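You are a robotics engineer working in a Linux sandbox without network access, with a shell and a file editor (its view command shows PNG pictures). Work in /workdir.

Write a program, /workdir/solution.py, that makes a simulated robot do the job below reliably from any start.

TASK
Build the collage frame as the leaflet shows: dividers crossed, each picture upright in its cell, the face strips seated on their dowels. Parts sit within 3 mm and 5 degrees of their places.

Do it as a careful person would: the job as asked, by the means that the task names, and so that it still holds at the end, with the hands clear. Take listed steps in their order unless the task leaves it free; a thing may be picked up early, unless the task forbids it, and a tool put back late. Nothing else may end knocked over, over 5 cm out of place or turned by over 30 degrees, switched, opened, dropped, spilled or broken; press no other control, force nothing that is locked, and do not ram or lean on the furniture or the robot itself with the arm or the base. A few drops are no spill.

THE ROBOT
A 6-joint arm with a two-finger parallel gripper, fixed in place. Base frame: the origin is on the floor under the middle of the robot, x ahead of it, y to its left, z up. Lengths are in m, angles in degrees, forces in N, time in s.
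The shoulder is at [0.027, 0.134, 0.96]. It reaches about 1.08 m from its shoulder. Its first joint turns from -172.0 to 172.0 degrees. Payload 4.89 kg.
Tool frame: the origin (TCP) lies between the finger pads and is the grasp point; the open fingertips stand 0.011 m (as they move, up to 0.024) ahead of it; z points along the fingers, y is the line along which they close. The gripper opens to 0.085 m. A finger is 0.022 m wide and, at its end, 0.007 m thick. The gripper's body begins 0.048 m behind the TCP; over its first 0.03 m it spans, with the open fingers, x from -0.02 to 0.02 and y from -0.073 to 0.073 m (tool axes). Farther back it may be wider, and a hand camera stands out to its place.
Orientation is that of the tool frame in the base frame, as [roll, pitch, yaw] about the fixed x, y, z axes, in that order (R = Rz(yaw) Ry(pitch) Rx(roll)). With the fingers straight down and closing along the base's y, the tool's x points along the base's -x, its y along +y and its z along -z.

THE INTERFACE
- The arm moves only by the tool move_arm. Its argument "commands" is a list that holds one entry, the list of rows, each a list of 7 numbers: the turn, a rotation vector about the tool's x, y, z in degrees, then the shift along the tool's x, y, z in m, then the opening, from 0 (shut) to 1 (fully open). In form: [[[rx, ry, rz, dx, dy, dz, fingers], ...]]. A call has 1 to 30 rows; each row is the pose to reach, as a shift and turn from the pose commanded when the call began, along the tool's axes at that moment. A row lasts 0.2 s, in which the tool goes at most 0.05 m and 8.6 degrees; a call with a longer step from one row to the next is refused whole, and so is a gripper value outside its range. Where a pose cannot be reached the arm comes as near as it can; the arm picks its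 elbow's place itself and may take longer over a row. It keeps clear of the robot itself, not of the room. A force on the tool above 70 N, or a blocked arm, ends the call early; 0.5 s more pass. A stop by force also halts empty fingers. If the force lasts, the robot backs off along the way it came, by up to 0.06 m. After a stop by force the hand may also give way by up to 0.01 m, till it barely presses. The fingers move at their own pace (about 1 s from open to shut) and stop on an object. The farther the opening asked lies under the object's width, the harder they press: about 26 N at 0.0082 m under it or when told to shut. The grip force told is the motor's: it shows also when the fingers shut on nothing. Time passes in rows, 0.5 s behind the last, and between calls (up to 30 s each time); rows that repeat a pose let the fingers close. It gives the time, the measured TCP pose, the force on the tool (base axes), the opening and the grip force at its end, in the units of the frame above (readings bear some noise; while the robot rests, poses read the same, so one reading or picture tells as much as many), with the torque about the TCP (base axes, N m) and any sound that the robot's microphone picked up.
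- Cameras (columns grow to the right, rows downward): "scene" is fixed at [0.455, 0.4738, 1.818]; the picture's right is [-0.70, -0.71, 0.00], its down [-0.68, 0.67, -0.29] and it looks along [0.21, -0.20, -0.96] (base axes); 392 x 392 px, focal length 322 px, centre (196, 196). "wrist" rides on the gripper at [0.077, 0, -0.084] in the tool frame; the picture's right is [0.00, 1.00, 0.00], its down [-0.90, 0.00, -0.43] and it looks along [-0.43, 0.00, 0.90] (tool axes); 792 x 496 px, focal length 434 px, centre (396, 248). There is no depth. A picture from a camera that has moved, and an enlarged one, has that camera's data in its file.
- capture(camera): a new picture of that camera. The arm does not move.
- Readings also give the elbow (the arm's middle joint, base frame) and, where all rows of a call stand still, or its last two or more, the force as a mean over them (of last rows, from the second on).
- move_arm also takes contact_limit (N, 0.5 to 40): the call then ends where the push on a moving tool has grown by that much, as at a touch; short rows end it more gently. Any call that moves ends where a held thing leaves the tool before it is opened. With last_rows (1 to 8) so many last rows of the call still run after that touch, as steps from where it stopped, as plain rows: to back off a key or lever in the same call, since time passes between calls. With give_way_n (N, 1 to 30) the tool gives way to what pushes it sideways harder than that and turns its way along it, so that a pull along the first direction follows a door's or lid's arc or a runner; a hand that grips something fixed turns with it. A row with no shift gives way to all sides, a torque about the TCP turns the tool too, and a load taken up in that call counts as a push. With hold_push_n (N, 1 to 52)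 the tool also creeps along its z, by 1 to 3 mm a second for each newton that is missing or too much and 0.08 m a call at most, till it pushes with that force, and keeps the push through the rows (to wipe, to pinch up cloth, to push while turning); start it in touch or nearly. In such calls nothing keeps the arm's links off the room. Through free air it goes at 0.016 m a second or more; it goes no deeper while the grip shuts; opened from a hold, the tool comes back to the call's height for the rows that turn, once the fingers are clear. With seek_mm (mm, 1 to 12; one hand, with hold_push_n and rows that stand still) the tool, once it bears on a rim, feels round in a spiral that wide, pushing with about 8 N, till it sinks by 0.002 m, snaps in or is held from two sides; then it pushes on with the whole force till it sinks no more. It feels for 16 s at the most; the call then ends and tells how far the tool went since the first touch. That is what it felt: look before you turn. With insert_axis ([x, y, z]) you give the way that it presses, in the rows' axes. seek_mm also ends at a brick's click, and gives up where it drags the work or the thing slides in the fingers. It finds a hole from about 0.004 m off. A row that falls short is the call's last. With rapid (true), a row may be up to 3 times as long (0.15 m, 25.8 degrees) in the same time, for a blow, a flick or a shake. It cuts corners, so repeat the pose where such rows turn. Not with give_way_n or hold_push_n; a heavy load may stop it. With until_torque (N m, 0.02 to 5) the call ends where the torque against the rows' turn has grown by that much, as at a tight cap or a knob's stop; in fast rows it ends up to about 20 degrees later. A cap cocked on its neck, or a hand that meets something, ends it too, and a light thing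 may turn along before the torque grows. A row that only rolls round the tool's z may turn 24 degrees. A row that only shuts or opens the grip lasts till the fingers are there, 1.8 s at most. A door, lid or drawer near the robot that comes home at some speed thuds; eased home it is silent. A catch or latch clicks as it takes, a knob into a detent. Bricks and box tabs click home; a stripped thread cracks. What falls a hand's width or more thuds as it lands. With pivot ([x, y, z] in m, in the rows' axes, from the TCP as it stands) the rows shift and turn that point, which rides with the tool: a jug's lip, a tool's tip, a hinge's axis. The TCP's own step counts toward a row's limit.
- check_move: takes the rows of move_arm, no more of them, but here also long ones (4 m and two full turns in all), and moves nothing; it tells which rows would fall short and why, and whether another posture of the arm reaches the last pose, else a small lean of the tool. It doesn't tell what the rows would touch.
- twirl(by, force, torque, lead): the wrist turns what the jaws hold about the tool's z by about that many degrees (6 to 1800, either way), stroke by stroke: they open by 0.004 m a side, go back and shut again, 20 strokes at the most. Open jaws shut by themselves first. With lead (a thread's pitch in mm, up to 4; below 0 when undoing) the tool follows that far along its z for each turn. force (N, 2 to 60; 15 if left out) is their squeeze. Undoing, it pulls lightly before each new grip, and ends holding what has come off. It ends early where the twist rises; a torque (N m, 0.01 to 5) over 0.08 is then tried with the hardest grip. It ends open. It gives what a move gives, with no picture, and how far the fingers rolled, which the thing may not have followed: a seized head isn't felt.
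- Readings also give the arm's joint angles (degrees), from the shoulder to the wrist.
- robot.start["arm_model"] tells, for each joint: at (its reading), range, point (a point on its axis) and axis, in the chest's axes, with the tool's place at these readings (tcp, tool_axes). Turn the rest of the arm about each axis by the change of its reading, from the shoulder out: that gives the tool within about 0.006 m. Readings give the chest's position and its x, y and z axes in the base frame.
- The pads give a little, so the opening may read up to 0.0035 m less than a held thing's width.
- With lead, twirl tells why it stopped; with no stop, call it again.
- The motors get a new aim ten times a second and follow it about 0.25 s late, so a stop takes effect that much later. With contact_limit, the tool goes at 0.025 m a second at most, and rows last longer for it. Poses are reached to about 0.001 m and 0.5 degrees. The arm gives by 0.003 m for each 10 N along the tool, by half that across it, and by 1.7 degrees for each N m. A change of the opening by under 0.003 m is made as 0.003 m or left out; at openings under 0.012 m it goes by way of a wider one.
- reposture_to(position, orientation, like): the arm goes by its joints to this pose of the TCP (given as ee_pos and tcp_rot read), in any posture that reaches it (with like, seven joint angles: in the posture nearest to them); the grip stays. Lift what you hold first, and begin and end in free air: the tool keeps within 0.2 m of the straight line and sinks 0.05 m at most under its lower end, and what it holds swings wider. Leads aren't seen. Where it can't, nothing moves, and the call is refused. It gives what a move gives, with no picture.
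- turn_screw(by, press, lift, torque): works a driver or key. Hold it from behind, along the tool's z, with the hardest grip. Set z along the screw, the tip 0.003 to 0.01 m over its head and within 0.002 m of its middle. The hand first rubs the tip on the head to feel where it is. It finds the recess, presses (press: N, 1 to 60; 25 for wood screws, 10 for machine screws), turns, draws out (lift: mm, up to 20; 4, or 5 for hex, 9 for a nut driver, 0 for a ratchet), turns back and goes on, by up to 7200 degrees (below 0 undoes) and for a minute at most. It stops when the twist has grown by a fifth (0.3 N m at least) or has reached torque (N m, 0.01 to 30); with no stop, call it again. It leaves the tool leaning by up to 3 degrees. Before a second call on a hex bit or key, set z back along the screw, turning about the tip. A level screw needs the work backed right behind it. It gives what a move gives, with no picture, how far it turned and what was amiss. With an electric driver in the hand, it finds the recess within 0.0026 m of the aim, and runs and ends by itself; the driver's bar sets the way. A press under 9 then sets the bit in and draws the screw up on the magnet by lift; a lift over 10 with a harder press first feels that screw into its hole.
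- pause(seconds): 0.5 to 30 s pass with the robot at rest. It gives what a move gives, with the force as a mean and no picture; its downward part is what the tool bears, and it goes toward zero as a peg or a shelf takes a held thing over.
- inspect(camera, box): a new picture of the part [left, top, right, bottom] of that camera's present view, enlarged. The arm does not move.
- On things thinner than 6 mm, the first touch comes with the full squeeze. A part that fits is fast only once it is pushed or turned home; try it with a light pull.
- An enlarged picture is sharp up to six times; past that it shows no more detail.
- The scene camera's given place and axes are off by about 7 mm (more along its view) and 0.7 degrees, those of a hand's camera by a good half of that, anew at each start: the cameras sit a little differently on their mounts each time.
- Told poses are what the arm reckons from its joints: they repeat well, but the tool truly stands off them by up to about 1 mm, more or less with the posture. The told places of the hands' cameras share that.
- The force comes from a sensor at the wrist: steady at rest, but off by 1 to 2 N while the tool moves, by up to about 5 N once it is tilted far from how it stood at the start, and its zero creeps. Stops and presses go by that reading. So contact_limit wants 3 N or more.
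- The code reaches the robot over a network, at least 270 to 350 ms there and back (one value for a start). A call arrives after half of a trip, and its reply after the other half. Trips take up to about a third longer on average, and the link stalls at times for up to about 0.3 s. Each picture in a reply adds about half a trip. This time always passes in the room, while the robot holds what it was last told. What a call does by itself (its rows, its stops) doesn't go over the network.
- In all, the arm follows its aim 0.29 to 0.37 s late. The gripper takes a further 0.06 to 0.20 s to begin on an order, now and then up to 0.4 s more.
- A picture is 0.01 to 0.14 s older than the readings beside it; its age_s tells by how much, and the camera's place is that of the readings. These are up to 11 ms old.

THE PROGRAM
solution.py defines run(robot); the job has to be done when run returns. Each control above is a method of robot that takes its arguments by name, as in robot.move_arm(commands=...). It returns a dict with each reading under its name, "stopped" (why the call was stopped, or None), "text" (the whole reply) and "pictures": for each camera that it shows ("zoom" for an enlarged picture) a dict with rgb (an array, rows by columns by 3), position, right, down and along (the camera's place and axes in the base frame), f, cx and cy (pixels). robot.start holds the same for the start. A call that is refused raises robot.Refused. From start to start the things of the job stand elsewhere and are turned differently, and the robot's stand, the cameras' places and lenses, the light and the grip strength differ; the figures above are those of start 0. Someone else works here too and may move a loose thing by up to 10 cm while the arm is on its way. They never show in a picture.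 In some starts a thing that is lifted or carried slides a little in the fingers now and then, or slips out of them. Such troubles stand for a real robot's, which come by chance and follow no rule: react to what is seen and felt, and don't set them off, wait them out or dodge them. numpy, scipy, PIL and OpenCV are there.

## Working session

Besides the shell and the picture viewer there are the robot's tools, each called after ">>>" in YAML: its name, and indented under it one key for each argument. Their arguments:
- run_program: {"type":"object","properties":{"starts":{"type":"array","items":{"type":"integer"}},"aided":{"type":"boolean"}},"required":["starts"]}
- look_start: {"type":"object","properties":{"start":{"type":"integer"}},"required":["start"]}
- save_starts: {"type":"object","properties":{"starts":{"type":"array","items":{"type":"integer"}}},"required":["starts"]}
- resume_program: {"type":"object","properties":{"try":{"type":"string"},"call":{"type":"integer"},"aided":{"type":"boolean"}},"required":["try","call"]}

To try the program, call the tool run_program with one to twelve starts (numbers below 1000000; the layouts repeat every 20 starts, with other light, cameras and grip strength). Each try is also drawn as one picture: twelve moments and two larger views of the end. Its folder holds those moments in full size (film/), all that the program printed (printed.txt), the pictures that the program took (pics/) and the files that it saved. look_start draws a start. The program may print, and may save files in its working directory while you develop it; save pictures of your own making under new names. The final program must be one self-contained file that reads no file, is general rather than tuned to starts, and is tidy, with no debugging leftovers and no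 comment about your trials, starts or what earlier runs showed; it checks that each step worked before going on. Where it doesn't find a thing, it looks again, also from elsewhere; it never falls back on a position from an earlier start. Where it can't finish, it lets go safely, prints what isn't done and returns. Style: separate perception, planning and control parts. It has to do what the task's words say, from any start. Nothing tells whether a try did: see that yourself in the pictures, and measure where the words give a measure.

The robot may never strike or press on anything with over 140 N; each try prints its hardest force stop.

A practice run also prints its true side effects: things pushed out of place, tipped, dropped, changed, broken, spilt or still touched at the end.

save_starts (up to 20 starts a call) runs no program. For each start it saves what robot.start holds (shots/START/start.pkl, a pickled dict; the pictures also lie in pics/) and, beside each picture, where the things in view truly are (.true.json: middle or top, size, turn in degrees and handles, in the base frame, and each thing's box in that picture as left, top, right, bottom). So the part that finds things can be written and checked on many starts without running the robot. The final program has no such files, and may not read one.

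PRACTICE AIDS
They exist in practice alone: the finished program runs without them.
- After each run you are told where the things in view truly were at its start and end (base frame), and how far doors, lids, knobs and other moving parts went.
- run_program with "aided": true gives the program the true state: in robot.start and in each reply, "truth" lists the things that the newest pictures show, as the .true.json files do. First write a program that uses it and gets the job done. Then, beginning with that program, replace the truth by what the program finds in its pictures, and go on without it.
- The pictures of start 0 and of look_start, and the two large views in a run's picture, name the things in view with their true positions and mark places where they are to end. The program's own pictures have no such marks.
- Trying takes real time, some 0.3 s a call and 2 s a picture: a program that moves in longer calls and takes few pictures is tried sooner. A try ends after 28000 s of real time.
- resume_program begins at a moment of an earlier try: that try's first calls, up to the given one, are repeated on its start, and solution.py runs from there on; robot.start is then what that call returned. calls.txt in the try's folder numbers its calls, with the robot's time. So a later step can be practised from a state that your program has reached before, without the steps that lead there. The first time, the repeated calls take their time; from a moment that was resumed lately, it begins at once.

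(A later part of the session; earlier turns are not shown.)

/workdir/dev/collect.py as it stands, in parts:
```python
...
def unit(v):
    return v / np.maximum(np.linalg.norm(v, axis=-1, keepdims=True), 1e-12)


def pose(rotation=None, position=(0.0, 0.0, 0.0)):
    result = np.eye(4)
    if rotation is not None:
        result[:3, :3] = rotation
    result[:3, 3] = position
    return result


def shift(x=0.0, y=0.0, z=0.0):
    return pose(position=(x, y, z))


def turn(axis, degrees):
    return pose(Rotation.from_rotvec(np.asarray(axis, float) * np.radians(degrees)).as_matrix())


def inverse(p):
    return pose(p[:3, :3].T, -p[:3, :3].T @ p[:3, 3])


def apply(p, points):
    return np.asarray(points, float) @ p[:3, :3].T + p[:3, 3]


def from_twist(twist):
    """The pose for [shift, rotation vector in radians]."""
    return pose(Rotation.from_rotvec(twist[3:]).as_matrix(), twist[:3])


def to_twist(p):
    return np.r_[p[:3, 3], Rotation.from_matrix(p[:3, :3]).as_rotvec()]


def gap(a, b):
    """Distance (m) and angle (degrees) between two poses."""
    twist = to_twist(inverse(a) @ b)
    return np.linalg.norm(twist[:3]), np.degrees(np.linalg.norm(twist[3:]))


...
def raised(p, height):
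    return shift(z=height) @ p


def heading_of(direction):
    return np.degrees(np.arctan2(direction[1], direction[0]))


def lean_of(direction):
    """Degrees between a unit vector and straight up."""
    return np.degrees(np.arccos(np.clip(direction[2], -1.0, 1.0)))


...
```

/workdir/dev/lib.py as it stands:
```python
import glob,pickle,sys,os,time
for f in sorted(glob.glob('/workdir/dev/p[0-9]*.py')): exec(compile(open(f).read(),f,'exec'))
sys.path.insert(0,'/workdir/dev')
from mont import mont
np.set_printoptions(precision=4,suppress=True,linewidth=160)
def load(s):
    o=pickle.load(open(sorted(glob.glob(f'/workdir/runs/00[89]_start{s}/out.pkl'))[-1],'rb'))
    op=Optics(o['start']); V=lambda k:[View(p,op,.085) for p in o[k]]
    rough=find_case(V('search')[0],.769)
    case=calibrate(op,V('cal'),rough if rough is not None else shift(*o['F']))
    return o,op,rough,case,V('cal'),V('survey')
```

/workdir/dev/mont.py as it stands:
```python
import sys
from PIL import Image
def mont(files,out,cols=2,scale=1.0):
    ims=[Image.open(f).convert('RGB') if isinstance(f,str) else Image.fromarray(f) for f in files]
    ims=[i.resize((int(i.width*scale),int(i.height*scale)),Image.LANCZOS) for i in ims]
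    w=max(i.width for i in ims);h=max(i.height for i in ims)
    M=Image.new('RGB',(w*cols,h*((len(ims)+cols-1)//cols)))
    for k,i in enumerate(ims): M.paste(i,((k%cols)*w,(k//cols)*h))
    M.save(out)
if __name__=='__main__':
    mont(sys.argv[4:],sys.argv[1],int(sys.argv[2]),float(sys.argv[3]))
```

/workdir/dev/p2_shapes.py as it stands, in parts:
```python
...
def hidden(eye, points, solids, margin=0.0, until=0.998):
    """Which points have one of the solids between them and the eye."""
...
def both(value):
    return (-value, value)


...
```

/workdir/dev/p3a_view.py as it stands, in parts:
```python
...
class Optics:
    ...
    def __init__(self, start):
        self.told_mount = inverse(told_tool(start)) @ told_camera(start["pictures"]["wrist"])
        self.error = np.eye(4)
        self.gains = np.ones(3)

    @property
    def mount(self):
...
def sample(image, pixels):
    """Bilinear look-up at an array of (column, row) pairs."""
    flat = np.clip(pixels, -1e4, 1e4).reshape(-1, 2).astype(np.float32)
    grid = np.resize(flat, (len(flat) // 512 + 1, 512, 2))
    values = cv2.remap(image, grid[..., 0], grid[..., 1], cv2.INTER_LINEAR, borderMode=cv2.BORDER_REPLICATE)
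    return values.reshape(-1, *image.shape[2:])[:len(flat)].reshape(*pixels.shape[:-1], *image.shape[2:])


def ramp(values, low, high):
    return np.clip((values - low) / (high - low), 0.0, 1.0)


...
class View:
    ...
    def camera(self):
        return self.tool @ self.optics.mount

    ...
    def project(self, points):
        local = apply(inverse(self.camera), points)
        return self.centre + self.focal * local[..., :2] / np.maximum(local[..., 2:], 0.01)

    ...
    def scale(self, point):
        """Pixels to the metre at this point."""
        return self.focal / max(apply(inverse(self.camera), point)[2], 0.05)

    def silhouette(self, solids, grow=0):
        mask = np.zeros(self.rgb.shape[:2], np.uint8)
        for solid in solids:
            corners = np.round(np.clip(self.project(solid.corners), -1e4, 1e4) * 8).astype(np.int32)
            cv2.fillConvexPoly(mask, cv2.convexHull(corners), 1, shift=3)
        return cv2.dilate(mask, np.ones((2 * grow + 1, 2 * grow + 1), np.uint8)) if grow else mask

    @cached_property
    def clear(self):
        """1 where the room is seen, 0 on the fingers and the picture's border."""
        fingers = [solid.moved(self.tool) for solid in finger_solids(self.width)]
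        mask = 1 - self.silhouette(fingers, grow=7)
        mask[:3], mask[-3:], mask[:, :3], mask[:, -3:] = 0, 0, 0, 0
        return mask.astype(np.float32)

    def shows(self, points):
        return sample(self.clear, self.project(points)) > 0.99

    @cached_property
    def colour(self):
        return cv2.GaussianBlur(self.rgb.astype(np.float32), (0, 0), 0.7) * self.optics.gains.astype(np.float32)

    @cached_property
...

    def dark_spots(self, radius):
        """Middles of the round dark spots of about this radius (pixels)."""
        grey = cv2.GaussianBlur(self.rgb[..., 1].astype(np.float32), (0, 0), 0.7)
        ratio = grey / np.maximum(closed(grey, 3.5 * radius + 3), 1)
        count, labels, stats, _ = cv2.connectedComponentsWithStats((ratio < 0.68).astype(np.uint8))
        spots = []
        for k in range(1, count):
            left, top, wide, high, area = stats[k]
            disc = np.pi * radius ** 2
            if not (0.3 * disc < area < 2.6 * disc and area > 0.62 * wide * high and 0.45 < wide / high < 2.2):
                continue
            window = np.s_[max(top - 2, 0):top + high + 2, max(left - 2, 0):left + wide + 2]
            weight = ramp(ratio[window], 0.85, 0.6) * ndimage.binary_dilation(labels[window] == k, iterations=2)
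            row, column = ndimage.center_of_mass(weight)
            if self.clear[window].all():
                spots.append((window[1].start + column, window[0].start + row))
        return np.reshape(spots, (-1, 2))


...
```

View /workdir/v/a.png

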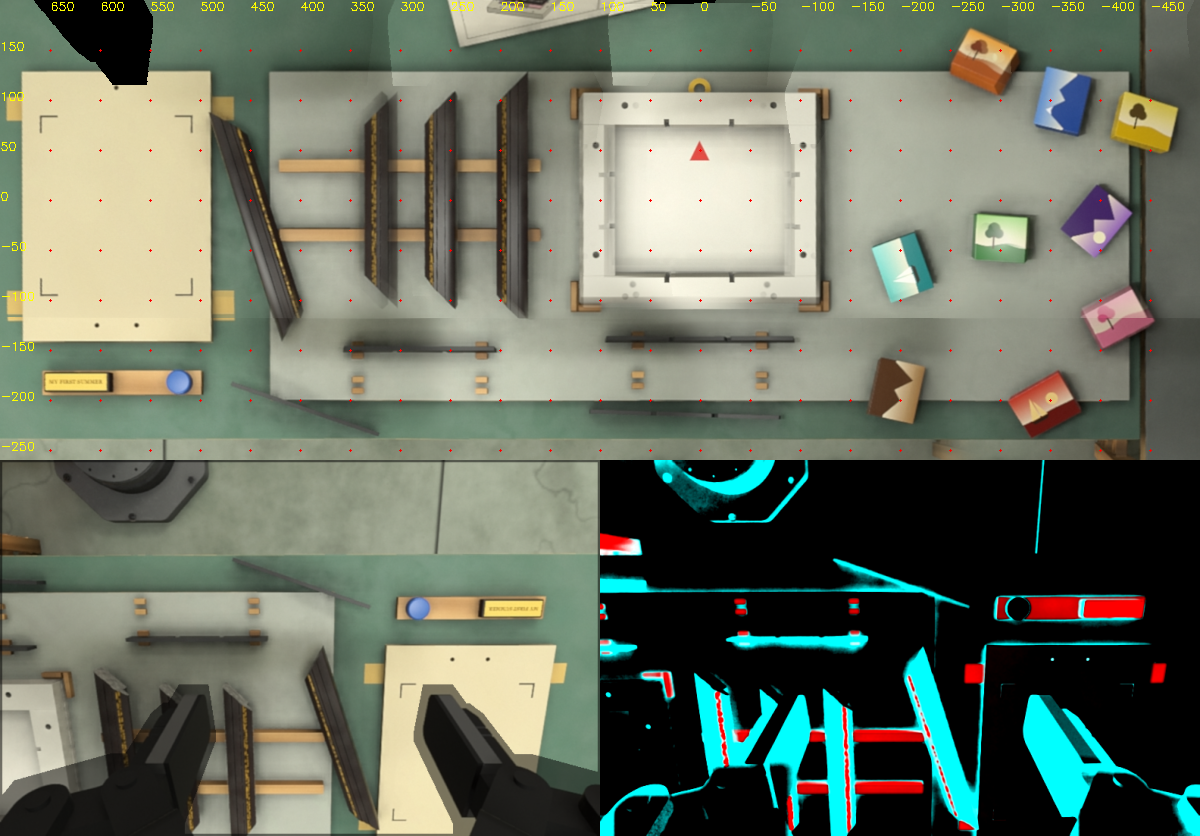

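```bash
cd /workdir
cat > dev/p3b_fit.py <<'E'
# ======================================================================================
# Perception: fitting a shape's edges to pictures
# ======================================================================================

def leeway(x, y, z, roll, pitch, yaw):
    """How far a pose may be off, along and about its own axes (mm and degrees)."""
    return np.r_[np.array([x, y, z]) * MM, np.radians([roll, pitch, yaw])]


@dataclass
class Trace:
    """The points of a shape's edges that one view should show."""

    local: np.ndarray
    pixels: np.ndarray
    normals: np.ndarray


def trace(view, shape, p, style, others=()):
    """Style 'dark' takes the silhouette, 'colour' every edge in sight and 'light' the top's outline."""
    eye = apply(inverse(p), view.eye)
    toward = unit(eye - shape.points)
    first, second = np.sum(shape.first * toward, 1), np.sum(shape.second * toward, 1)
    border = first * second < 0
    chosen = {"dark": border, "colour": border | (np.minimum(first, second) > 0.25), "light": first > 0}[style]
    chosen = np.flatnonzero(chosen & view.shows(apply(p, shape.points)))
    local = shape.points[chosen]
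    across = unit(np.cross(shape.tangents[chosen], toward[chosen]))
    outward = shape.second[chosen] + (0 if style == "light" else shape.first[chosen])
    across *= np.where(np.sum(across * outward, 1) < 0, -1, 1)[:, None]
    if style == "dark":
        keep = ~hidden(eye, local + 0.8 * MM * across, shape.solids, until=np.inf)
    else:
        keep = ~hidden(eye, local, shape.solids, margin=-0.1 * MM)
    keep &= ~hidden(view.eye, apply(p, local), others, margin=0.4 * MM, until=0.985)
    normals = unit((across[keep] @ p[:3, :3].T @ view.camera[:3, :3])[:, :2])
    return Trace(local[keep], view.project(apply(p, local[keep])), normals)


def edge_strength(view, style, pixels, normals, reach):
    """How strong an edge of this style is at each pixel step from -reach to reach along the normals."""
    steps = np.arange(-reach - 1, reach + 2)[:, None, None]
    sideways = np.array([-1.3, 0.0, 1.3])[:, None] * (normals @ [[0, 1], [-1, 0]])[..., None, None, :]
    places = pixels[..., None, None, :] + steps * normals[..., None, None, :] + sideways
    if style == "colour":
        colour = sample(view.colour, places).mean(-2)
        return np.linalg.norm(colour[..., 2:, :] - colour[..., :-2, :], axis=-1) / 110
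    values = sample(view.brightness, places).mean(-1)
    rise = (values[..., 2:] - values[..., :-2]) / (values.max(-1, keepdims=True) + 20)
    if style == "light":
        return -6 * rise
    return 4 * rise * (0.3 + 0.7 * sample(view.darkness, places - 2 * normals[..., None, None, :]).mean(-1)[..., 1:-1])


def find_edges(view, style, line, reach):
    """For each traced point, the offset (pixels) of the best edge nearby and how much to trust it."""
    strength = edge_strength(view, style, line.pixels, line.normals, reach + 1)
    before, middle, after = strength[:, :-2], strength[:, 1:-1], strength[:, 2:]
    steps = np.arange(-reach, reach + 1)
    peaks = np.minimum(middle, 1.0) * ((middle >= before) & (middle > after)) * np.exp(-0.6 * (steps / reach) ** 2)
    pick = np.arange(len(peaks)), peaks.argmax(1)
    curve = np.minimum(before[pick] - 2 * middle[pick] + after[pick], -1e-6)
    offsets = steps[pick[1]] + np.clip(0.5 * (before[pick] - after[pick]) / curve, -0.5, 0.5)
    return offsets, ramp(middle[pick], 0.08, 0.35) * (peaks[pick] > 0)


@dataclass
class Fit:
    pose: np.ndarray
    matched: float      # points of its edges that lie on an edge of the picture
    expected: float     # points of its edges that should be seen

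    @property
    def quality(self):
        return self.matched / max(self.expected, 12)

    @property
    def support(self):
        return 2 * self.matched - self.expected


def fit_shape(views, shape, style, guess, slack, reaches=(5, 2.5, 1.2, 0.6), others=(), start=None):
    """Moves a shape from the guess till its edges lie on those of the views. The reaches are in mm."""
    p = guess if start is None else start
    for reach in reaches:
        rows, targets, trust, radii = [np.zeros((0, 6))], [[]], [[]], [[]]
        for view in views:
            line = trace(view, shape, p, style, others)
            if not len(line.local):
                continue
            radius = int(np.clip(np.ceil(reach * MM * view.scale(p[:3, 3])), 2, 40))
            offsets, weights = find_edges(view, style, line, radius)
            to_camera = inverse(view.camera) @ p
            seen = apply(to_camera, line.local)
            slope = np.column_stack([line.normals, -np.sum(line.normals * seen[:, :2], 1) / seen[:, 2]])
            slope = (slope * view.focal / seen[:, 2:]) @ to_camera[:3, :3]
            rows.append(np.hstack([slope, np.cross(line.local, slope)]))
            targets.append(offsets)
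            trust.append(weights)
            radii.append(np.full(len(offsets), radius))
        rows, targets, trust, radii = np.vstack(rows), *map(np.concatenate, (targets, trust, radii))
        step, drift = np.zeros(6), to_twist(inverse(guess) @ p)
        for tightness in (0.8, 0.5, 0.3, 0.2, 0.2):
            weights = 0.25 * trust / (1 + ((targets - rows @ step) / np.maximum(tightness * radii, 0.5)) ** 2) ** 2
            step = np.linalg.solve((rows.T * weights) @ rows + np.diag(slack ** -2),
                                   (rows.T * weights) @ targets - drift / slack ** 2)
        p = p @ from_twist(step)
    return Fit(p, float(np.sum(trust * ramp(np.abs(targets - rows @ step), 1.8, 0.7))), len(targets))


def face_colours(view, p, columns=14, rows=11):
    """The top face of a block at p as a small picture (top row first), and which of its cells are seen."""
    x, y = np.meshgrid(np.linspace(-1, 1, 6 * columns + 1)[1::2], np.linspace(1, -1, 6 * rows + 1)[1::2])
    points = apply(p, np.stack([26.5 * x, 20.5 * y, np.full_like(x, 9)], -1) * MM)
    colours = sample(view.colour, view.project(points)).reshape(rows, 3, columns, 3, 3).mean((1, 3))
    facing = unit(view.eye - p[:3, 3]) @ p[:3, 2] > 0.3
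    return colours, view.shows(points).reshape(rows, 3, columns, 3).all((1, 3)) & facing


E
python3 - <<'E'
exec(open('dev/lib.py').read())
T=[[] for _ in range(9)];S=[[] for _ in range(9)];Q=[]
for s in range(10):
    o,op,rough,case,cal,sv=load(s)
    B=[t for t in o['start']['truth'] if t['name']=='picture block']
    if len(B)!=9: print(s,len(B)); continue
    for k,t in enumerate(B):
        if t['tilt']: continue
        g=shift(*t['centre'])@turn(Z,t['yaw'])
        vs=[v for v in sv+cal if v.shows(apply(g,BLOCK.shape.corners)).all()]
        if not vs: continue
        f=fit_shape(vs,BLOCK.shape,'colour',g,leeway(3,3,2,3,3,5),(3,1.5,1,.6))
        Q.append((f.quality,gap(f.pose,g)[0]*1e3,gap(f.pose,g)[1],len(vs)))
        for v in vs:
            c,m=face_colours(v,f.pose,28,22); T[k].append(c)
Q=np.array(Q);print(np.percentile(Q,[0,10,50,90,100],axis=0))
M=[np.median(t,0) for t in T]; pickle.dump(T,open('dev/faces.pkl','wb'))
rng=np.random.default_rng(0)
rows=[np.hstack(M)]+[np.hstack([t[rng.integers(len(t))] for t in T]) for _ in range(4)]
mont([cv2.resize(np.clip(np.vstack(rows),0,255).astype(np.uint8),None,fx=4,fy=4,interpolation=cv2.INTER_NEAREST)],'v/a.png',1)
for m in M: print([m[r].mean((0,1)).round().astype(int).tolist() for r in (np.s_[:3],np.s_[8:11],np.s_[-3:])])
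E
```

```text
9 8
[[0.5937 0.1146 0.2121 1.    ]
 [0.7014 0.8446 0.3412 1.    ]
 [0.8248 1.6302 0.7816 2.    ]
 [0.9446 2.1845 1.3799 4.    ]
 [0.9989 2.6467 2.1855 5.    ]]
[[121, 166, 240], [137, 158, 207], [45, 82, 168]]
[[244, 186, 98], [211, 182, 147], [200, 104, 56]]
[[161, 203, 139], [162, 179, 146], [58, 117, 62]]
[[237, 234, 129], [196, 193, 147], [224, 186, 39]]
[[202, 83, 68], [227, 185, 151], [111, 39, 36]]
[[133, 220, 221], [213, 238, 235], [54, 143, 152]]
[[178, 143, 217], [161, 140, 183], [83, 60, 129]]
[[204, 166, 122], [181, 159, 137], [100, 72, 56]]
[[249, 206, 228], [238, 188, 203], [229, 134, 173]]
```

View /workdir/v/a.png

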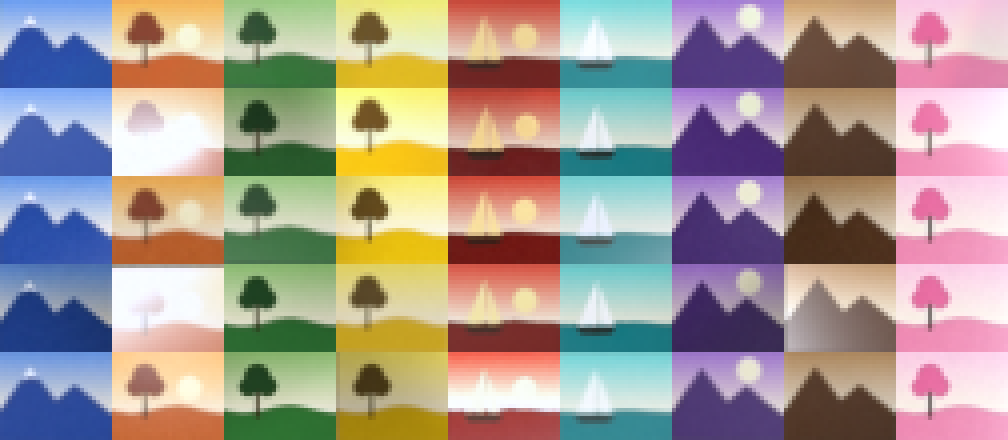

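```bash
cd /workdir
cat > dev/p2b_kit.py <<'E'
@dataclass(frozen=True)
class Picture:
    """A picture block: the hue of its ground and sides, and the skyline that parts ground from sky."""

    name: str
    hue: float
    skyline: tuple


MOUNTAINS = ((-26, -3), (-14, 14), (0, -1), (9, 7), (26, -6))
HILLS = ((-26, -9), (-14, -9.5), (10, -6), (26, -8.5))
SEA = ((-26, -5.5), (26, -5.5))

# The leaflet's last panel, row by row from the arrow's side and from left to right.
LEAFLET = [[Picture("blue", 222, MOUNTAINS), Picture("orange", 21, HILLS), Picture("green", 122, HILLS)],
           [Picture("yellow", 48, HILLS), Picture("red", 2, SEA), Picture("teal", 185, SEA)],
           [Picture("purple", 261, MOUNTAINS), Picture("brown", 23, MOUNTAINS), Picture("pink", 335, HILLS)]]
PICTURES = [picture for row in LEAFLET for picture in row]
BARS = [LONG_STRIP, SHORT_STRIP, LONG_DIVIDER, SHORT_DIVIDER] * 2


@dataclass(eq=False)
class Part:
    kind: Kind
    pose: np.ndarray
    picture: Picture = None

    @property
    def name(self):
        return f"{self.picture.name} picture" if self.picture else self.kind.name

    @property
    def solids(self):
        return self.kind.shape.at(self.pose)


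@dataclass(eq=False)
class Place:
    """Where a part belongs, in the case's axes."""

    step: int
    kind: Kind
    seat: np.ndarray
    picture: Picture = None
    filled: bool = False

    @property
    def name(self):
        return Part(self.kind, self.seat, self.picture).name

    def takes(self, part):
        return part.kind is self.kind and part.picture is self.picture


def leaflet_places():
    """All places, in the order of the leaflet's steps."""
    places = [Place(2, LONG_DIVIDER, shift(x * MM, 0, FLOOR + 7 * MM) @ turn(Z, -90)) for x in (SLOT_X, -SLOT_X)]
    places += [Place(3, SHORT_DIVIDER, shift(0, y * MM, FLOOR + 7 * MM)) for y in both(SLOT_Y)]
    pitch_x, pitch_y = (SLOT_X + 2 + 72) / 2 * MM, (SLOT_Y + 2 + 90) / 2 * MM
    for r, row in enumerate(LEAFLET):
        places += [Place(4 + r, BLOCK, shift((1 - r) * pitch_x, (1 - c) * pitch_y, FLOOR + 9 * MM) @ turn(Z, -90), picture)
                   for c, picture in enumerate(row)]
    for kind, reach, heading in ((LONG_STRIP, 87, 90), (LONG_STRIP, 87, -90), (SHORT_STRIP, 105, 0), (SHORT_STRIP, 105, 180)):
        places.append(Place(7, kind, turn(Z, heading) @ shift(0, -reach * MM, 9 * MM)))
    return places


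RAIL_X, RAIL_Y = 35, (160, 420)


def fixture_solids():
    """The mat with its rails, holders and corner stops, and the board beside it, in the case's axes."""
    solids = [box((-200, 130), both(430), (-29, -20)), box((-135, 130), (490, 680), (-29, -17))]
    solids += [box((x - 6, x + 6), RAIL_Y, (-20, -9)) for x in both(RAIL_X)]
    holders = [(x, y) for x in (-140, -180) for y in both(62)] + [(x, y) for x in (-150, -185) for y in (218, 342)]
    solids += [box((x + s * 3, x + s * 10), (y - 6, y + 6), (-20, -14)) for x, y in holders for s in both(1)]
    for a, b in itertools.product(both(1), both(1)):
        solids += [box((a * 103, a * 110), (b * 95, b * 128), (-20, -14)),
                   box((a * 78, a * 110), (b * 121, b * 128), (-20, -14))]
    return solids


FIXTURE = fixture_solids()
BENCH_X, BENCH_Y = (-0.27, 0.25), (-0.60, 0.66)


@dataclass
class Bench:
    """What the robot believes to be on the table."""

    case: np.ndarray
    places: list = field(default_factory=leaflet_places)
    loose: list = field(default_factory=list)

    def target(self, place):
        return self.case @ place.seat

    def built(self):
        return [Part(place.kind, self.target(place), place.picture) for place in self.places if place.filled]

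    def parts(self, without=None):
        return [part for part in self.loose if part is not without] + self.built()

    def solids(self, without=None):
        """Everything that stands high enough to hide a part."""
        return CASE.at(self.case) + [solid for part in self.parts(without) for solid in part.solids]


E
cat > dev/p3c_find.py <<'E'
# ======================================================================================
# Perception: finding the loose parts
# ======================================================================================

CELL = 2 * MM
GOOD_FIT = 0.58


def top_view(views, layer, bench, level, without=None):
    """A layer of the views, averaged on a level plane of the bench; known parts are left out."""
    x, y = np.meshgrid(np.arange(*BENCH_X, CELL), np.arange(*BENCH_Y, CELL))
    points = apply(bench.case, np.stack([x, y, np.full_like(x, level)], -1))
    known = [solid for part in bench.parts(without) for solid in part.solids]
    total, weight = np.zeros(x.shape, np.float32), np.zeros(x.shape, np.float32)
    for view in views:
        pixels = view.project(points)
        seen = sample(view.clear * (1 - view.silhouette(known, grow=2)), pixels)
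        total += seen * sample(cv2.blur(getattr(view, layer), (2, 2)), pixels)
        weight += seen
    return total / np.maximum(weight, 1.0)


def bench_pose(bench, pixel, level, heading):
    x, y = np.array([BENCH_X[0], BENCH_Y[0]]) + np.asarray(pixel) * CELL
    return bench.case @ shift(x, y, level) @ turn(Z, heading)


def bar_seeds(image, length, width, flank, count):
    """The best places of a dark bar in a top view, each as (strength, pixel, heading)."""
    side = int(np.hypot(*image.shape))
    long, wide, far = int(length / CELL), max(int(width / CELL), 2), int(flank / CELL)
    found = []
    for heading in np.arange(0, 180, 2.0):
        matrix = cv2.getRotationMatrix2D((image.shape[1] / 2, image.shape[0] / 2), heading, 1.0)
        matrix[:, 2] += (side - np.array(image.shape[::-1])) / 2
        turned = cv2.warpAffine(image, matrix, (side, side))
        inside, beyond = cv2.blur(turned, (long | 1, wide | 1)), cv2.blur(turned, (7, wide | 1))
        score = (inside - 0.4 * (np.roll(inside, far, 0) + np.roll(inside, -far, 0))
                 - 0.1 * (np.roll(beyond, long // 2 + 7, 1) + np.roll(beyond, -long // 2 - 7, 1)))
        for _ in range(count):
            _, strength, _, (column, row) = cv2.minMaxLoc(score)
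            if strength < 0.25:
                break
            found.append((strength, cv2.invertAffineTransform(matrix) @ (column, row, 1), heading))
            score[max(row - far, 0):row + far, max(column - long // 2, 0):column + long // 2] = 0
    seeds = []
    for seed in sorted(found, key=lambda s: -s[0]):
        offsets = [((seed[1] - pixel) @ [1, 1j] * np.exp(-1j * np.radians(heading)), seed[2] - heading)
                   for _, pixel, heading in seeds]
        if not any(abs(o.real) < long / 2 and abs(o.imag) < far and abs(np.sin(np.radians(a))) < 0.4 for o, a in offsets):
            seeds.append(seed)
    return seeds[:count]


def marks_support(views, kind, p, others):
    """Evidence for a bar's way up: light through its notches, or its gilt bead and its dowels in sight."""
    if kind.family == "divider":
        points = np.array([(x + dx * MM, 0, kind.notch_side * z * MM)
                           for x in kind.marks for dx in both(0.8) for z in (2.5, 3.5, 4.5, 5.5)])
    else:
        reach = kind.size[0] / 2 - 0.03
        points = [(x, (BEAD[0] + 0.4) * MM, (BEAD[1] + 0.5) * MM) for x in np.linspace(-reach, reach, 40)]
        points = np.array(points + [(x, DOWEL_Y * MM, z * MM) for x in kind.marks for z in np.linspace(-17, -12, 8)])
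    support = 0.0
    for view in views:
        eye, world = apply(inverse(p), view.eye), apply(p, points)
        seen = view.shows(world) & ~hidden(view.eye, world, others, until=0.98)
        if kind.family == "divider":
            seen &= ~hidden(eye, points, kind.shape.solids, margin=0.6 * MM, until=np.inf)
            support += 1.5 * np.sum(1 - 2 * sample(view.darkness, view.project(world))[seen])
        else:
            seen &= ~hidden(eye, points, kind.shape.solids[:2], margin=0.2 * MM)
            support += np.sum(2.5 * sample(cv2.dilate(view.gold, np.ones((3, 3))), view.project(world))[seen] - 1)
    return support


def fit_bar(views, kind, seed, others):
    """The best pose of a divider or strip near the seed, however it lies. Returns (score, fit)."""
    views = [view for view in views if view.shows(apply(seed, np.outer([-0.3, 0, 0.3], kind.size * X))).any()]
    if kind.family == "divider":
        guesses, slack = [seed @ turn(X, roll) for roll in (0, 90)], leeway(8, 6, 5, 6, 3, 3)
    else:
        guesses = [seed @ turn(Z, way) @ turn(X, roll) for way in (0, 180) for roll in (0, 35, -30, 90, -90, 180)]
        slack = leeway(8, 6, 5, 12, 4, 3)

    def scored(fit, bonus=0.0):
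        return fit.support + marks_support(views, kind, fit.pose, others) + bonus, fit

    rough = [scored(fit_shape(views, kind.shape, "dark", guess, slack, (7, 4, 2), others)) for guess in guesses]
    best = [fit_shape(views, kind.shape, "dark", fit.pose, slack, (5, 2.5, 1.2, 0.6), others)
            for _, fit in sorted(rough, key=lambda r: -r[0])[:3]]
    if kind.family == "divider":
        best += [Fit(fit.pose @ turn(X, 180), fit.matched, fit.expected) for fit in best]
    return max((scored(fit, 4 * fit.pose[2, 2]) for fit in best), key=lambda r: r[0])


def overlap(a, b):
    """Whether two parts are taken to fill the same space."""
    line = np.outer(np.linspace(-0.45, 0.45, 19), a.kind.size * X)
    local = np.abs(apply(inverse(b.pose) @ a.pose, line))
    return np.mean(np.all(local < b.kind.size / 2 + [0, 5 * MM, 8 * MM], 1)) > 0.3


def find_bars(views, bench, wanted):
    """Adds those of the wanted dividers and strips that the views show to the bench's loose parts."""
    wanted = list(wanted)
    searches = {"strip": ((0, -16), 0.016, 0.028, 0.025), "divider": ((-13, -25, 2), 0.004, 0.016, 0.0)}
    for family, (levels, width, flank, mitre) in searches.items():
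        kinds = [kind for kind in dict.fromkeys(BARS) if kind.family == family]
        count = sum(kind.family == family for kind in wanted)
        if not count:
            continue
        others, fits = bench.solids(), []
        for level in levels:
            image = top_view(views, "darkness", bench, level * MM)
            for kind in kinds:
                for _, pixel, heading in bar_seeds(image, kind.size[0] - mitre, width, flank, count + 2):
                    seed = bench_pose(bench, pixel, level * MM, heading)
                    fits.append((*fit_bar(views, kind, seed, others), kind))
        taken = bench.parts()
        for _, fit, kind in sorted(fits, key=lambda f: -f[0]):
            part = Part(kind, fit.pose)
            if fit.quality < GOOD_FIT or fit.matched < 40 or any(overlap(part, other) for other in taken):
                continue
            taken.append(part)
            if kind in wanted:
                wanted.remove(kind)
                bench.loose.append(part)


def skyline_contrast(views, p, skyline):
    """How much paler the face of a block at p is above this skyline than below it, in the best view."""
    x = np.linspace(-24, 24, 25)
    y = np.interp(x, *np.transpose(skyline))
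    gap_y = 3.2 * np.hypot(1, np.gradient(y, x))
    points = apply(p, np.array([np.column_stack([x, y + s * gap_y, np.full_like(x, 9)]) for s in both(1)]) * MM)
    best = 0.0
    for view in views:
        seen = view.shows(points).all(0)
        if seen.sum() > 14 and unit(view.eye - p[:3, 3]) @ p[:3, 2] > 0.3:
            below, above = sample(view.colour, view.project(points)).min(-1)[:, seen]
            best = max(best, np.mean(np.clip((above - below) / (above + 20), -0.2, 0.35)))
    return best


def block_hue(views, p):
    """The hue (degrees) and brightness of a block's most colourful patches, or None if it has none."""
    grid = np.array(list(itertools.product(np.linspace(-0.9, 0.9, 11), repeat=3)))
    points = apply(p, grid / np.abs(grid).max(1, keepdims=True).clip(0.1) * 0.92 * BLOCK.size / 2)
    colours = np.vstack([sample(view.colour, view.project(points))[view.shows(points)] for view in views])
    hue, saturation, value = cv2.cvtColor(colours[None].astype(np.float32) / 255, cv2.COLOR_RGB2HSV)[0].T
    strong = (saturation > 0.22) & (value > 0.08)
    if strong.sum() < 0.25 * len(hue) or strong.sum() < 50:
        return None
    strong &= saturation >= np.median(saturation[strong])
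    middle = np.angle(np.mean(np.exp(1j * np.radians(hue[strong]))), deg=True)
    return middle + np.median((hue[strong] - middle + 180) % 360 - 180), np.percentile(value[strong], 60)


def read_block(views, p):
    """Tells which picture a block at p is and turns the pose to fit it. Returns (part, doubt) or None."""
    colour = block_hue(views, p)
    if colour is None:
        return None
    turns = [p @ flip for flip in (np.eye(4), turn(Z, 180), turn(X, 180), turn(Y, 180))]
    readings = []
    for picture in PICTURES:
        doubt = abs((colour[0] - picture.hue + 180) % 360 - 180) / 12
        if picture.name in ("orange", "brown"):
            doubt += ramp(colour[1], 0.35, 0.6) if picture.name == "brown" else ramp(colour[1], 0.6, 0.35)
        if doubt < 3:
            contrasts = [skyline_contrast(views, q, picture.skyline) for q in turns]
            facing = [max(unit(view.eye - q[:3, 3]) @ q[:3, 2] for view in views) for q in turns]
            way = np.argmax(contrasts) if max(contrasts) > 0.07 else np.argmin(facing)
            readings.append((Part(BLOCK, turns[way], picture), doubt - 5 * max(contrasts)))
    return min(readings, key=lambda r: r[1], default=None)


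def fit_block(views, seed, others):
    """The best pose of a block near the seed, lying flat or else standing on a side."""
    views = sorted(views, key=lambda view: -view.shows(apply(seed, BLOCK.shape.corners)).sum()
                   + np.linalg.norm(view.eye - seed[:3, 3]))[:4]
    slack, best = leeway(7, 7, 4, 8, 8, 15), None
    for stances in ([np.eye(4)], [shift(z=0.013) @ turn(X, 90), shift(z=0.019) @ turn(Y, 90)]):
        rough = [fit_shape(views, BLOCK.shape, "colour", seed @ turn(Z, heading) @ stance, slack, (9, 6, 3), others)
                 for stance in stances for heading in range(0, 180, 20)]
        fits = [fit_shape(views, BLOCK.shape, "colour", fit.pose, slack, (5, 2.5, 1.2, 0.6), others)
                for fit in sorted(rough, key=lambda f: -f.support)[:3]]
        best = max(fits + [best] * (best is not None), key=lambda f: f.support)
        if best.quality > GOOD_FIT + 0.08:
            break
    return best


def find_blocks(views, bench, wanted):
    """Adds those of the wanted picture blocks that the views show to the bench's loose parts."""
    if not wanted:
        return
    others, readings = bench.solids(), []
    image = cv2.GaussianBlur(top_view(views, "vivid", bench, MAT + 12 * MM), (0, 0), 0.013 / CELL)
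    for _ in range(len(wanted) + 6):
        _, strength, _, pixel = cv2.minMaxLoc(image)
        if strength < 0.22:
            break
        cv2.circle(image, pixel, int(0.04 / CELL), 0.0, -1)
        seed = bench_pose(bench, pixel, MAT + 9 * MM, 0)
        on_case = np.all(np.abs(apply(inverse(bench.case), seed[:3, 3])[:2]) < (0.115, 0.135))
        fit = max((fit_block(views, raised(seed, rise * MM), others) for rise in ((7, 21) if on_case else (0,))),
                  key=lambda f: f.support)
        reading = read_block(views, fit.pose) if fit.quality > GOOD_FIT - 0.08 and fit.matched > 40 else None
        if reading:
            readings.append((reading[1] - 4 * fit.quality, reading[0]))
    wanted = list(wanted)
    for doubt, part in sorted(readings, key=lambda r: r[0]):
        if doubt < -1.5 and part.picture in wanted and not any(overlap(part, other) for other in bench.parts()):
            wanted.remove(part.picture)
            bench.loose.append(part)


E
python3 - <<'E'
import re
s=open('dev/p3b_fit.py').read(); s=s[:s.index('def face_colours')]; open('dev/p3b_fit.py','w').write(s)
s=open('dev/p3a_view.py').read()
s=s.replace('''    def dark_spots(''','''    @cached_property
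    def vivid(self):
        """1 on the picture blocks' colours, 0 on greys and on the green of the table."""
        hue, saturation, value = np.moveaxis(cv2.cvtColor(self.colour / 255, cv2.COLOR_RGB2HSV), -1, 0)
        table = ramp(np.abs(hue - 152), 24, 16) * ramp(saturation, 0.62, 0.5)
        return ramp(saturation, 0.16, 0.3) * ramp(value, 0.1, 0.18) * (1 - table)

    def dark_spots(''')
s=s.replace("        self.gains = np.ones(3)\n","        self.gains = np.ones(3)\n        self.level = 0.0\n")
open('dev/p3a_view.py','w').write(s)
E
cat > dev/t_find.py <<'E'
exec(open('/workdir/dev/lib.py').read())
def truths(o):
    T={}
    for t in o['start']['truth']+o['truth']:
        if any(k in t['name'] for k in ('divider','strip','picture block')) and not any(t['name']==u['name'] and np.linalg.norm(np.subtract(t['centre'],u['centre']))<.01 for u in T.values()): T[len(T)]=t
    return list(T.values())
def one(s):
    t0=time.time();o,op,rough,case,cal,sv=load(s); b=Bench(case); out=[]
    find_bars(sv,b,BARS); t1=time.time(); find_blocks(sv,b,PICTURES); t2=time.time()
    T=truths(o); errs=[]
    B=[t for t in o['start']['truth'] if t['name']=='picture block']
    for p in b.loose:
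        c=apply(p.pose,[0,0,-.0045 if p.kind.family=='strip' else 0])
        t=min(T,key=lambda t:np.linalg.norm(c-t['centre'])); e=(c-t['centre'])*1e3
        per=180 if p.kind.family=='divider' else 360
        dy=(heading_of(p.pose[:3,0])-t['yaw']+per/2)%per-per/2; dt=lean_of(p.pose[:3,2])-t['tilt']
        bad=np.abs(e).max()>3 or abs(dy)>2.5 or abs(dt)>5 or (p.kind.family!='block' and t['name']!=p.name)
        if p.picture and len(B)==9 and (t not in B or B.index(t)!=PICTURES.index(p.picture)): bad=True
        errs.append(np.linalg.norm(e))
        if bad: out.append(f"   {p.name} {t['name']} {t['centre']} tilt{t['tilt']} e{e.round(1)} dyaw {dy:.1f} dtilt {dt:.1f}")
    for t in T:
        if not any(np.linalg.norm(p.pose[:3,3]-t['centre'])<.012 for p in b.loose): out.append(f"   MISSED {t['name']} {t['centre']} {t['tilt']}")
    return '\n'.join([f"{s} n={len(b.loose)} rough={rough is not None} med {np.median(errs):.1f} t {t1-t0:.0f} {t2-t1:.0f}"]+out)
if __name__=='__main__':
    from multiprocessing import Pool
    cv2.setNumThreads(1)
    for r in Pool(2).imap(one,map(int,sys.argv[1:])): print(r,flush=True)
E
OMP_NUM_THREADS=1 python3 dev/t_find.py 0 1 2 3 4 5 6 7 8 9
```

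```text
0 n=16 rough=True med 1.5 t 12 5
   short face strip short face strip [0.715, 0.474, 0.764] tilt0 e[ 0.4 65.7 -3.3] dyaw -0.1 dtilt 17.1
   long face strip long face strip [0.715, 0.61, 0.764] tilt0 e[ 5.1  0.7 -6.7] dyaw 0.0 dtilt 0.3
   long divider short divider [0.679, 0.645, 0.756] tilt0 e[69.7 63.1 -9.4] dyaw 3.9 dtilt 19.0
   green picture picture block [0.585, -0.112, 0.758] tilt0 e[ 0.9  0.  -4.1] dyaw 0.3 dtilt 9.6
   teal picture picture block [0.859, -0.155, 0.755] tilt13 e[-5.5  1.1  3. ] dyaw 0.7 dtilt -8.3
   MISSED long divider [0.575, 0.218, 0.756] 0
   MISSED picture block [0.854, -0.041, 0.756] 13
1 n=14 rough=True med 2.5 t 13 6
   long face strip long face strip [0.812, 0.625, 0.764] tilt0 e[-0.4  1.8  1. ] dyaw 0.1 dtilt 9.7
   long face strip long face strip [0.815, 0.406, 0.764] tilt0 e[ 0.5  0.4 -1.4] dyaw -0.3 dtilt 5.4
   short face strip short face strip [0.815, 0.474, 0.764] tilt0 e[ 1.4 65.5 -2.3] dyaw -0.4 dtilt 19.8
   short face strip short face strip [0.815, 0.474, 0.764] tilt0 e[ 2.4 -4.   0.7] dyaw 179.6 dtilt 98.8
   long divider long divider [0.757, 0.074, 0.756] tilt0 e[60.1 21.4  7.1] dyaw -0.2 dtilt 3.6
   short divider picture block [0.701, -0.216, 0.757] tilt16 e[108.   -7.8 -14.4] dyaw -75.5 dtilt 124.8
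   short divider short divider [0.665, 0.498, 0.756] tilt0 e[ 1.9 -0.9 -8.6] dyaw -1.2 dtilt 2.7
   long divider long divider [0.757, 0.074, 0.756] tilt0 e[ 1.  -1.3 -3.2] dyaw -0.0 dtilt 1.2
   MISSED long divider [0.635, 0.218, 0.756] 0
   MISSED short divider [0.63, 0.498, 0.756] 0
   MISSED picture block [0.616, -0.014, 0.758] 0
   MISSED picture block [0.838, -0.011, 0.758] 0
   MISSED picture block [0.812, -0.087, 0.758] 0
2 n=17 rough=True med 2.7 t 12 5
   short face strip long face strip [0.715, 0.46, 0.764] tilt0 e[  0.3 -66.5  -0.7] dyaw 0.2 dtilt 0.8
   long face strip long face strip [0.715, 0.46, 0.764] tilt0 e[-0.1  1.7 -3.5] dyaw 0.6 dtilt 3.1
   long divider long face strip [0.715, 0.46, 0.764] tilt0 e[ 33.   97.8 -15.3] dyaw 0.2 dtilt 15.8
   long divider long divider [0.577, 0.107, 0.756] tilt0 e[ 1.6  1.6 -6.3] dyaw 0.4 dtilt 1.4
   short divider short divider [0.53, 0.348, 0.756] tilt0 e[-0.4  2.5 11.5] dyaw 0.1 dtilt 0.9
   short divider short divider [0.53, 0.348, 0.756] tilt0 e[ 0.7  5.1 -8.3] dyaw 0.4 dtilt 3.9
   brown picture picture block [0.52, -0.369, 0.757] tilt13 e[-65.8  17.1   1.9] dyaw 156.8 dtilt 79.6
   MISSED long divider [0.506, 0.105, 0.747] 0
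   MISSED short divider [0.564, 0.421, 0.756] 0
   MISSED picture block [0.525, -0.214, 0.758] 0
3 n=15 rough=True med 2.0 t 12 6
   short face strip short face strip [0.615, 0.324, 0.764] tilt0 e[-0.4 67.2 -1.2] dyaw -0.0 dtilt 0.1
   long face strip long face strip [0.669, 0.522, 0.755] tilt90 e[-3.  -2.7  1. ] dyaw -0.2 dtilt -5.9
   long divider long face strip [0.669, 0.522, 0.755] tilt90 e[-18.9  35.2 -15. ] dyaw 3.0 dtilt -71.9
   short divider long divider [0.435, 0.068, 0.756] tilt0 e[-2.3 -8.  16.3] dyaw 0.1 dtilt 1.2
   green picture picture block [0.468, -0.07, 0.758] tilt0 e[-1.  -4.8  3.1] dyaw 179.8 dtilt 26.9
   MISSED long divider [0.475, 0.068, 0.756] 0
   MISSED short divider [0.465, 0.348, 0.756] 0
   MISSED picture block [0.553, -0.105, 0.758] 0
   MISSED picture block [0.58, -0.217, 0.758] 0
4 n=16 rough=True med 1.7 t 13 5
   long face strip long face strip [0.648, 0.657, 0.761] tilt5 e[-4.4 -5.4  5. ] dyaw 179.8 dtilt 91.4
   short face strip short face strip [0.665, 0.474, 0.764] tilt0 e[ 0.9 63.7 -3.7] dyaw -0.2 dtilt 17.1
   long divider long divider [0.485, 0.218, 0.756] tilt0 e[ 0.6 -1.5 -3.7] dyaw -0.2 dtilt 2.9
   yellow picture picture block [0.808, -0.169, 0.755] tilt12 e[ 1.3 -1.2 -1.1] dyaw -175.9 dtilt -2.0
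   MISSED picture block [0.628, 0.05, 0.758] 0
5 n=17 rough=True med 2.5 t 12 5
   long face strip long face strip [0.744, 0.678, 0.755] tilt90 e[-4.1 -0.4 -1.1] dyaw 0.1 dtilt -7.1
   short face strip short face strip [0.765, 0.474, 0.764] tilt0 e[ 8.1 65.9 -5.7] dyaw 0.2 dtilt 12.0
   short face strip short face strip [0.765, 0.474, 0.764] tilt0 e[ 6.4 -4.2 -1.7] dyaw 0.3 dtilt 37.9
   short divider long face strip [0.744, 0.678, 0.755] tilt90 e[ 72.3  32.9 -16.4] dyaw 6.2 dtilt -71.6
   long divider picture block [0.785, 0.012, 0.758] tilt0 e[-32.9  90.6  -9.1] dyaw 20.1 dtilt 92.7
   long divider picture block [0.785, 0.012, 0.758] tilt0 e[-16.7  85.7   2.7] dyaw 20.2 dtilt 0.7
   MISSED long divider [0.625, 0.218, 0.756] 0
   MISSED long divider [0.585, 0.218, 0.756] 0
   MISSED short divider [0.615, 0.498, 0.756] 0
6 n=15 rough=True med 1.8 t 13 6
   long face strip long face strip [0.715, 0.66, 0.764] tilt0 e[ 9.2  0.3 -7.3] dyaw -0.1 dtilt 1.1
   short face strip short face strip [0.715, 0.524, 0.764] tilt0 e[ 2.3 65.1 -3.6] dyaw -0.2 dtilt 16.4
   short face strip short face strip [0.715, 0.524, 0.764] tilt0 e[  0.9 -10.4  13.4] dyaw 0.1 dtilt 82.3
   long divider long face strip [0.715, 0.66, 0.764] tilt0 e[-37.6  96.5 -14.6] dyaw 0.0 dtilt 16.8
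   teal picture picture block [0.843, -0.036, 0.758] tilt0 e[ 2.3  0.3 -0.9] dyaw -1.0 dtilt 6.5
   pink picture picture block [0.61, -0.01, 0.758] tilt0 e[-0.8  2.8  5.7] dyaw 0.1 dtilt 1.7
   MISSED long divider [0.575, 0.268, 0.756] 0
   MISSED picture block [0.521, 0.103, 0.758] 0
   MISSED picture block [0.52, 0.011, 0.758] 0
   MISSED short face strip [0.715, 0.524, 0.764] 0
7 n=16 rough=True med 1.7 t 12 5
   long face strip long face strip [0.771, 0.54, 0.764] tilt0 e[ 0.1  0.5 -3.4] dyaw 0.1 dtilt 10.2
   short face strip short face strip [0.765, 0.374, 0.764] tilt0 e[-1.3 65.7 -3.4] dyaw -0.1 dtilt 16.4
   short face strip short face strip [0.765, 0.374, 0.764] tilt0 e[-1.2 -3.2 -3.4] dyaw -0.2 dtilt 18.9
   short divider long divider [0.585, 0.118, 0.756] tilt0 e[-3.   7.7 18.7] dyaw -0.2 dtilt 1.4
   green picture picture block [0.809, -0.058, 0.758] tilt0 e[-1.4  1.4 -0.2] dyaw -1.3 dtilt 17.3
   MISSED short divider [0.615, 0.398, 0.756] 0
   MISSED picture block [0.576, -0.11, 0.758] 0
8 n=14 rough=True med 3.5 t 13 6
   long face strip long face strip [0.815, 0.51, 0.764] tilt0 e[ 8.5  0.8 -9.6] dyaw -0.3 dtilt 14.5
   short face strip short face strip [0.815, 0.374, 0.764] tilt0 e[ 3.  64.2 -3.6] dyaw -0.4 dtilt 18.2
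   short face strip short face strip [0.815, 0.374, 0.764] tilt0 e[10.1 -5.5 -0.4] dyaw 179.6 dtilt 97.8
   long divider picture block [0.831, -0.285, 0.758] tilt0 e[122.3 -41.6 -12.7] dyaw 39.9 dtilt 4.1
   short divider short divider [0.619, 0.345, 0.756] tilt0 e[ 0.9 -2.6 -9.9] dyaw -0.5 dtilt 0.7
   short divider picture block [0.69, -0.262, 0.758] tilt0 e[-35.7 -63.7 -12.7] dyaw 89.7 dtilt 173.8
   green picture picture block [0.69, -0.167, 0.758] tilt0 e[-0.3  2.   4.2] dyaw -0.3 dtilt 4.2
   MISSED long divider [0.675, 0.118, 0.756] 0
   MISSED long divider [0.635, 0.118, 0.756] 0
   MISSED short divider [0.665, 0.398, 0.756] 0
   MISSED picture block [0.95, -0.196, 0.757] 18
   MISSED picture block [0.905, -0.094, 0.758] 0
9 n=15 rough=True med 1.4 t 13 6
   long divider long face strip [0.589, 0.557, 0.758] tilt10 e[-8.2 49.5 -9.5] dyaw -17.9 dtilt 7.0
   orange picture picture block [0.751, -0.167, 0.757] tilt15 e[-0.1  1.3 -1.1] dyaw 179.5 dtilt 4.9
   MISSED long divider [0.401, 0.133, 0.747] 0
   MISSED picture block [0.55, -0.085, 0.758] 0
   MISSED picture block [0.497, -0.298, 0.758] 0
```

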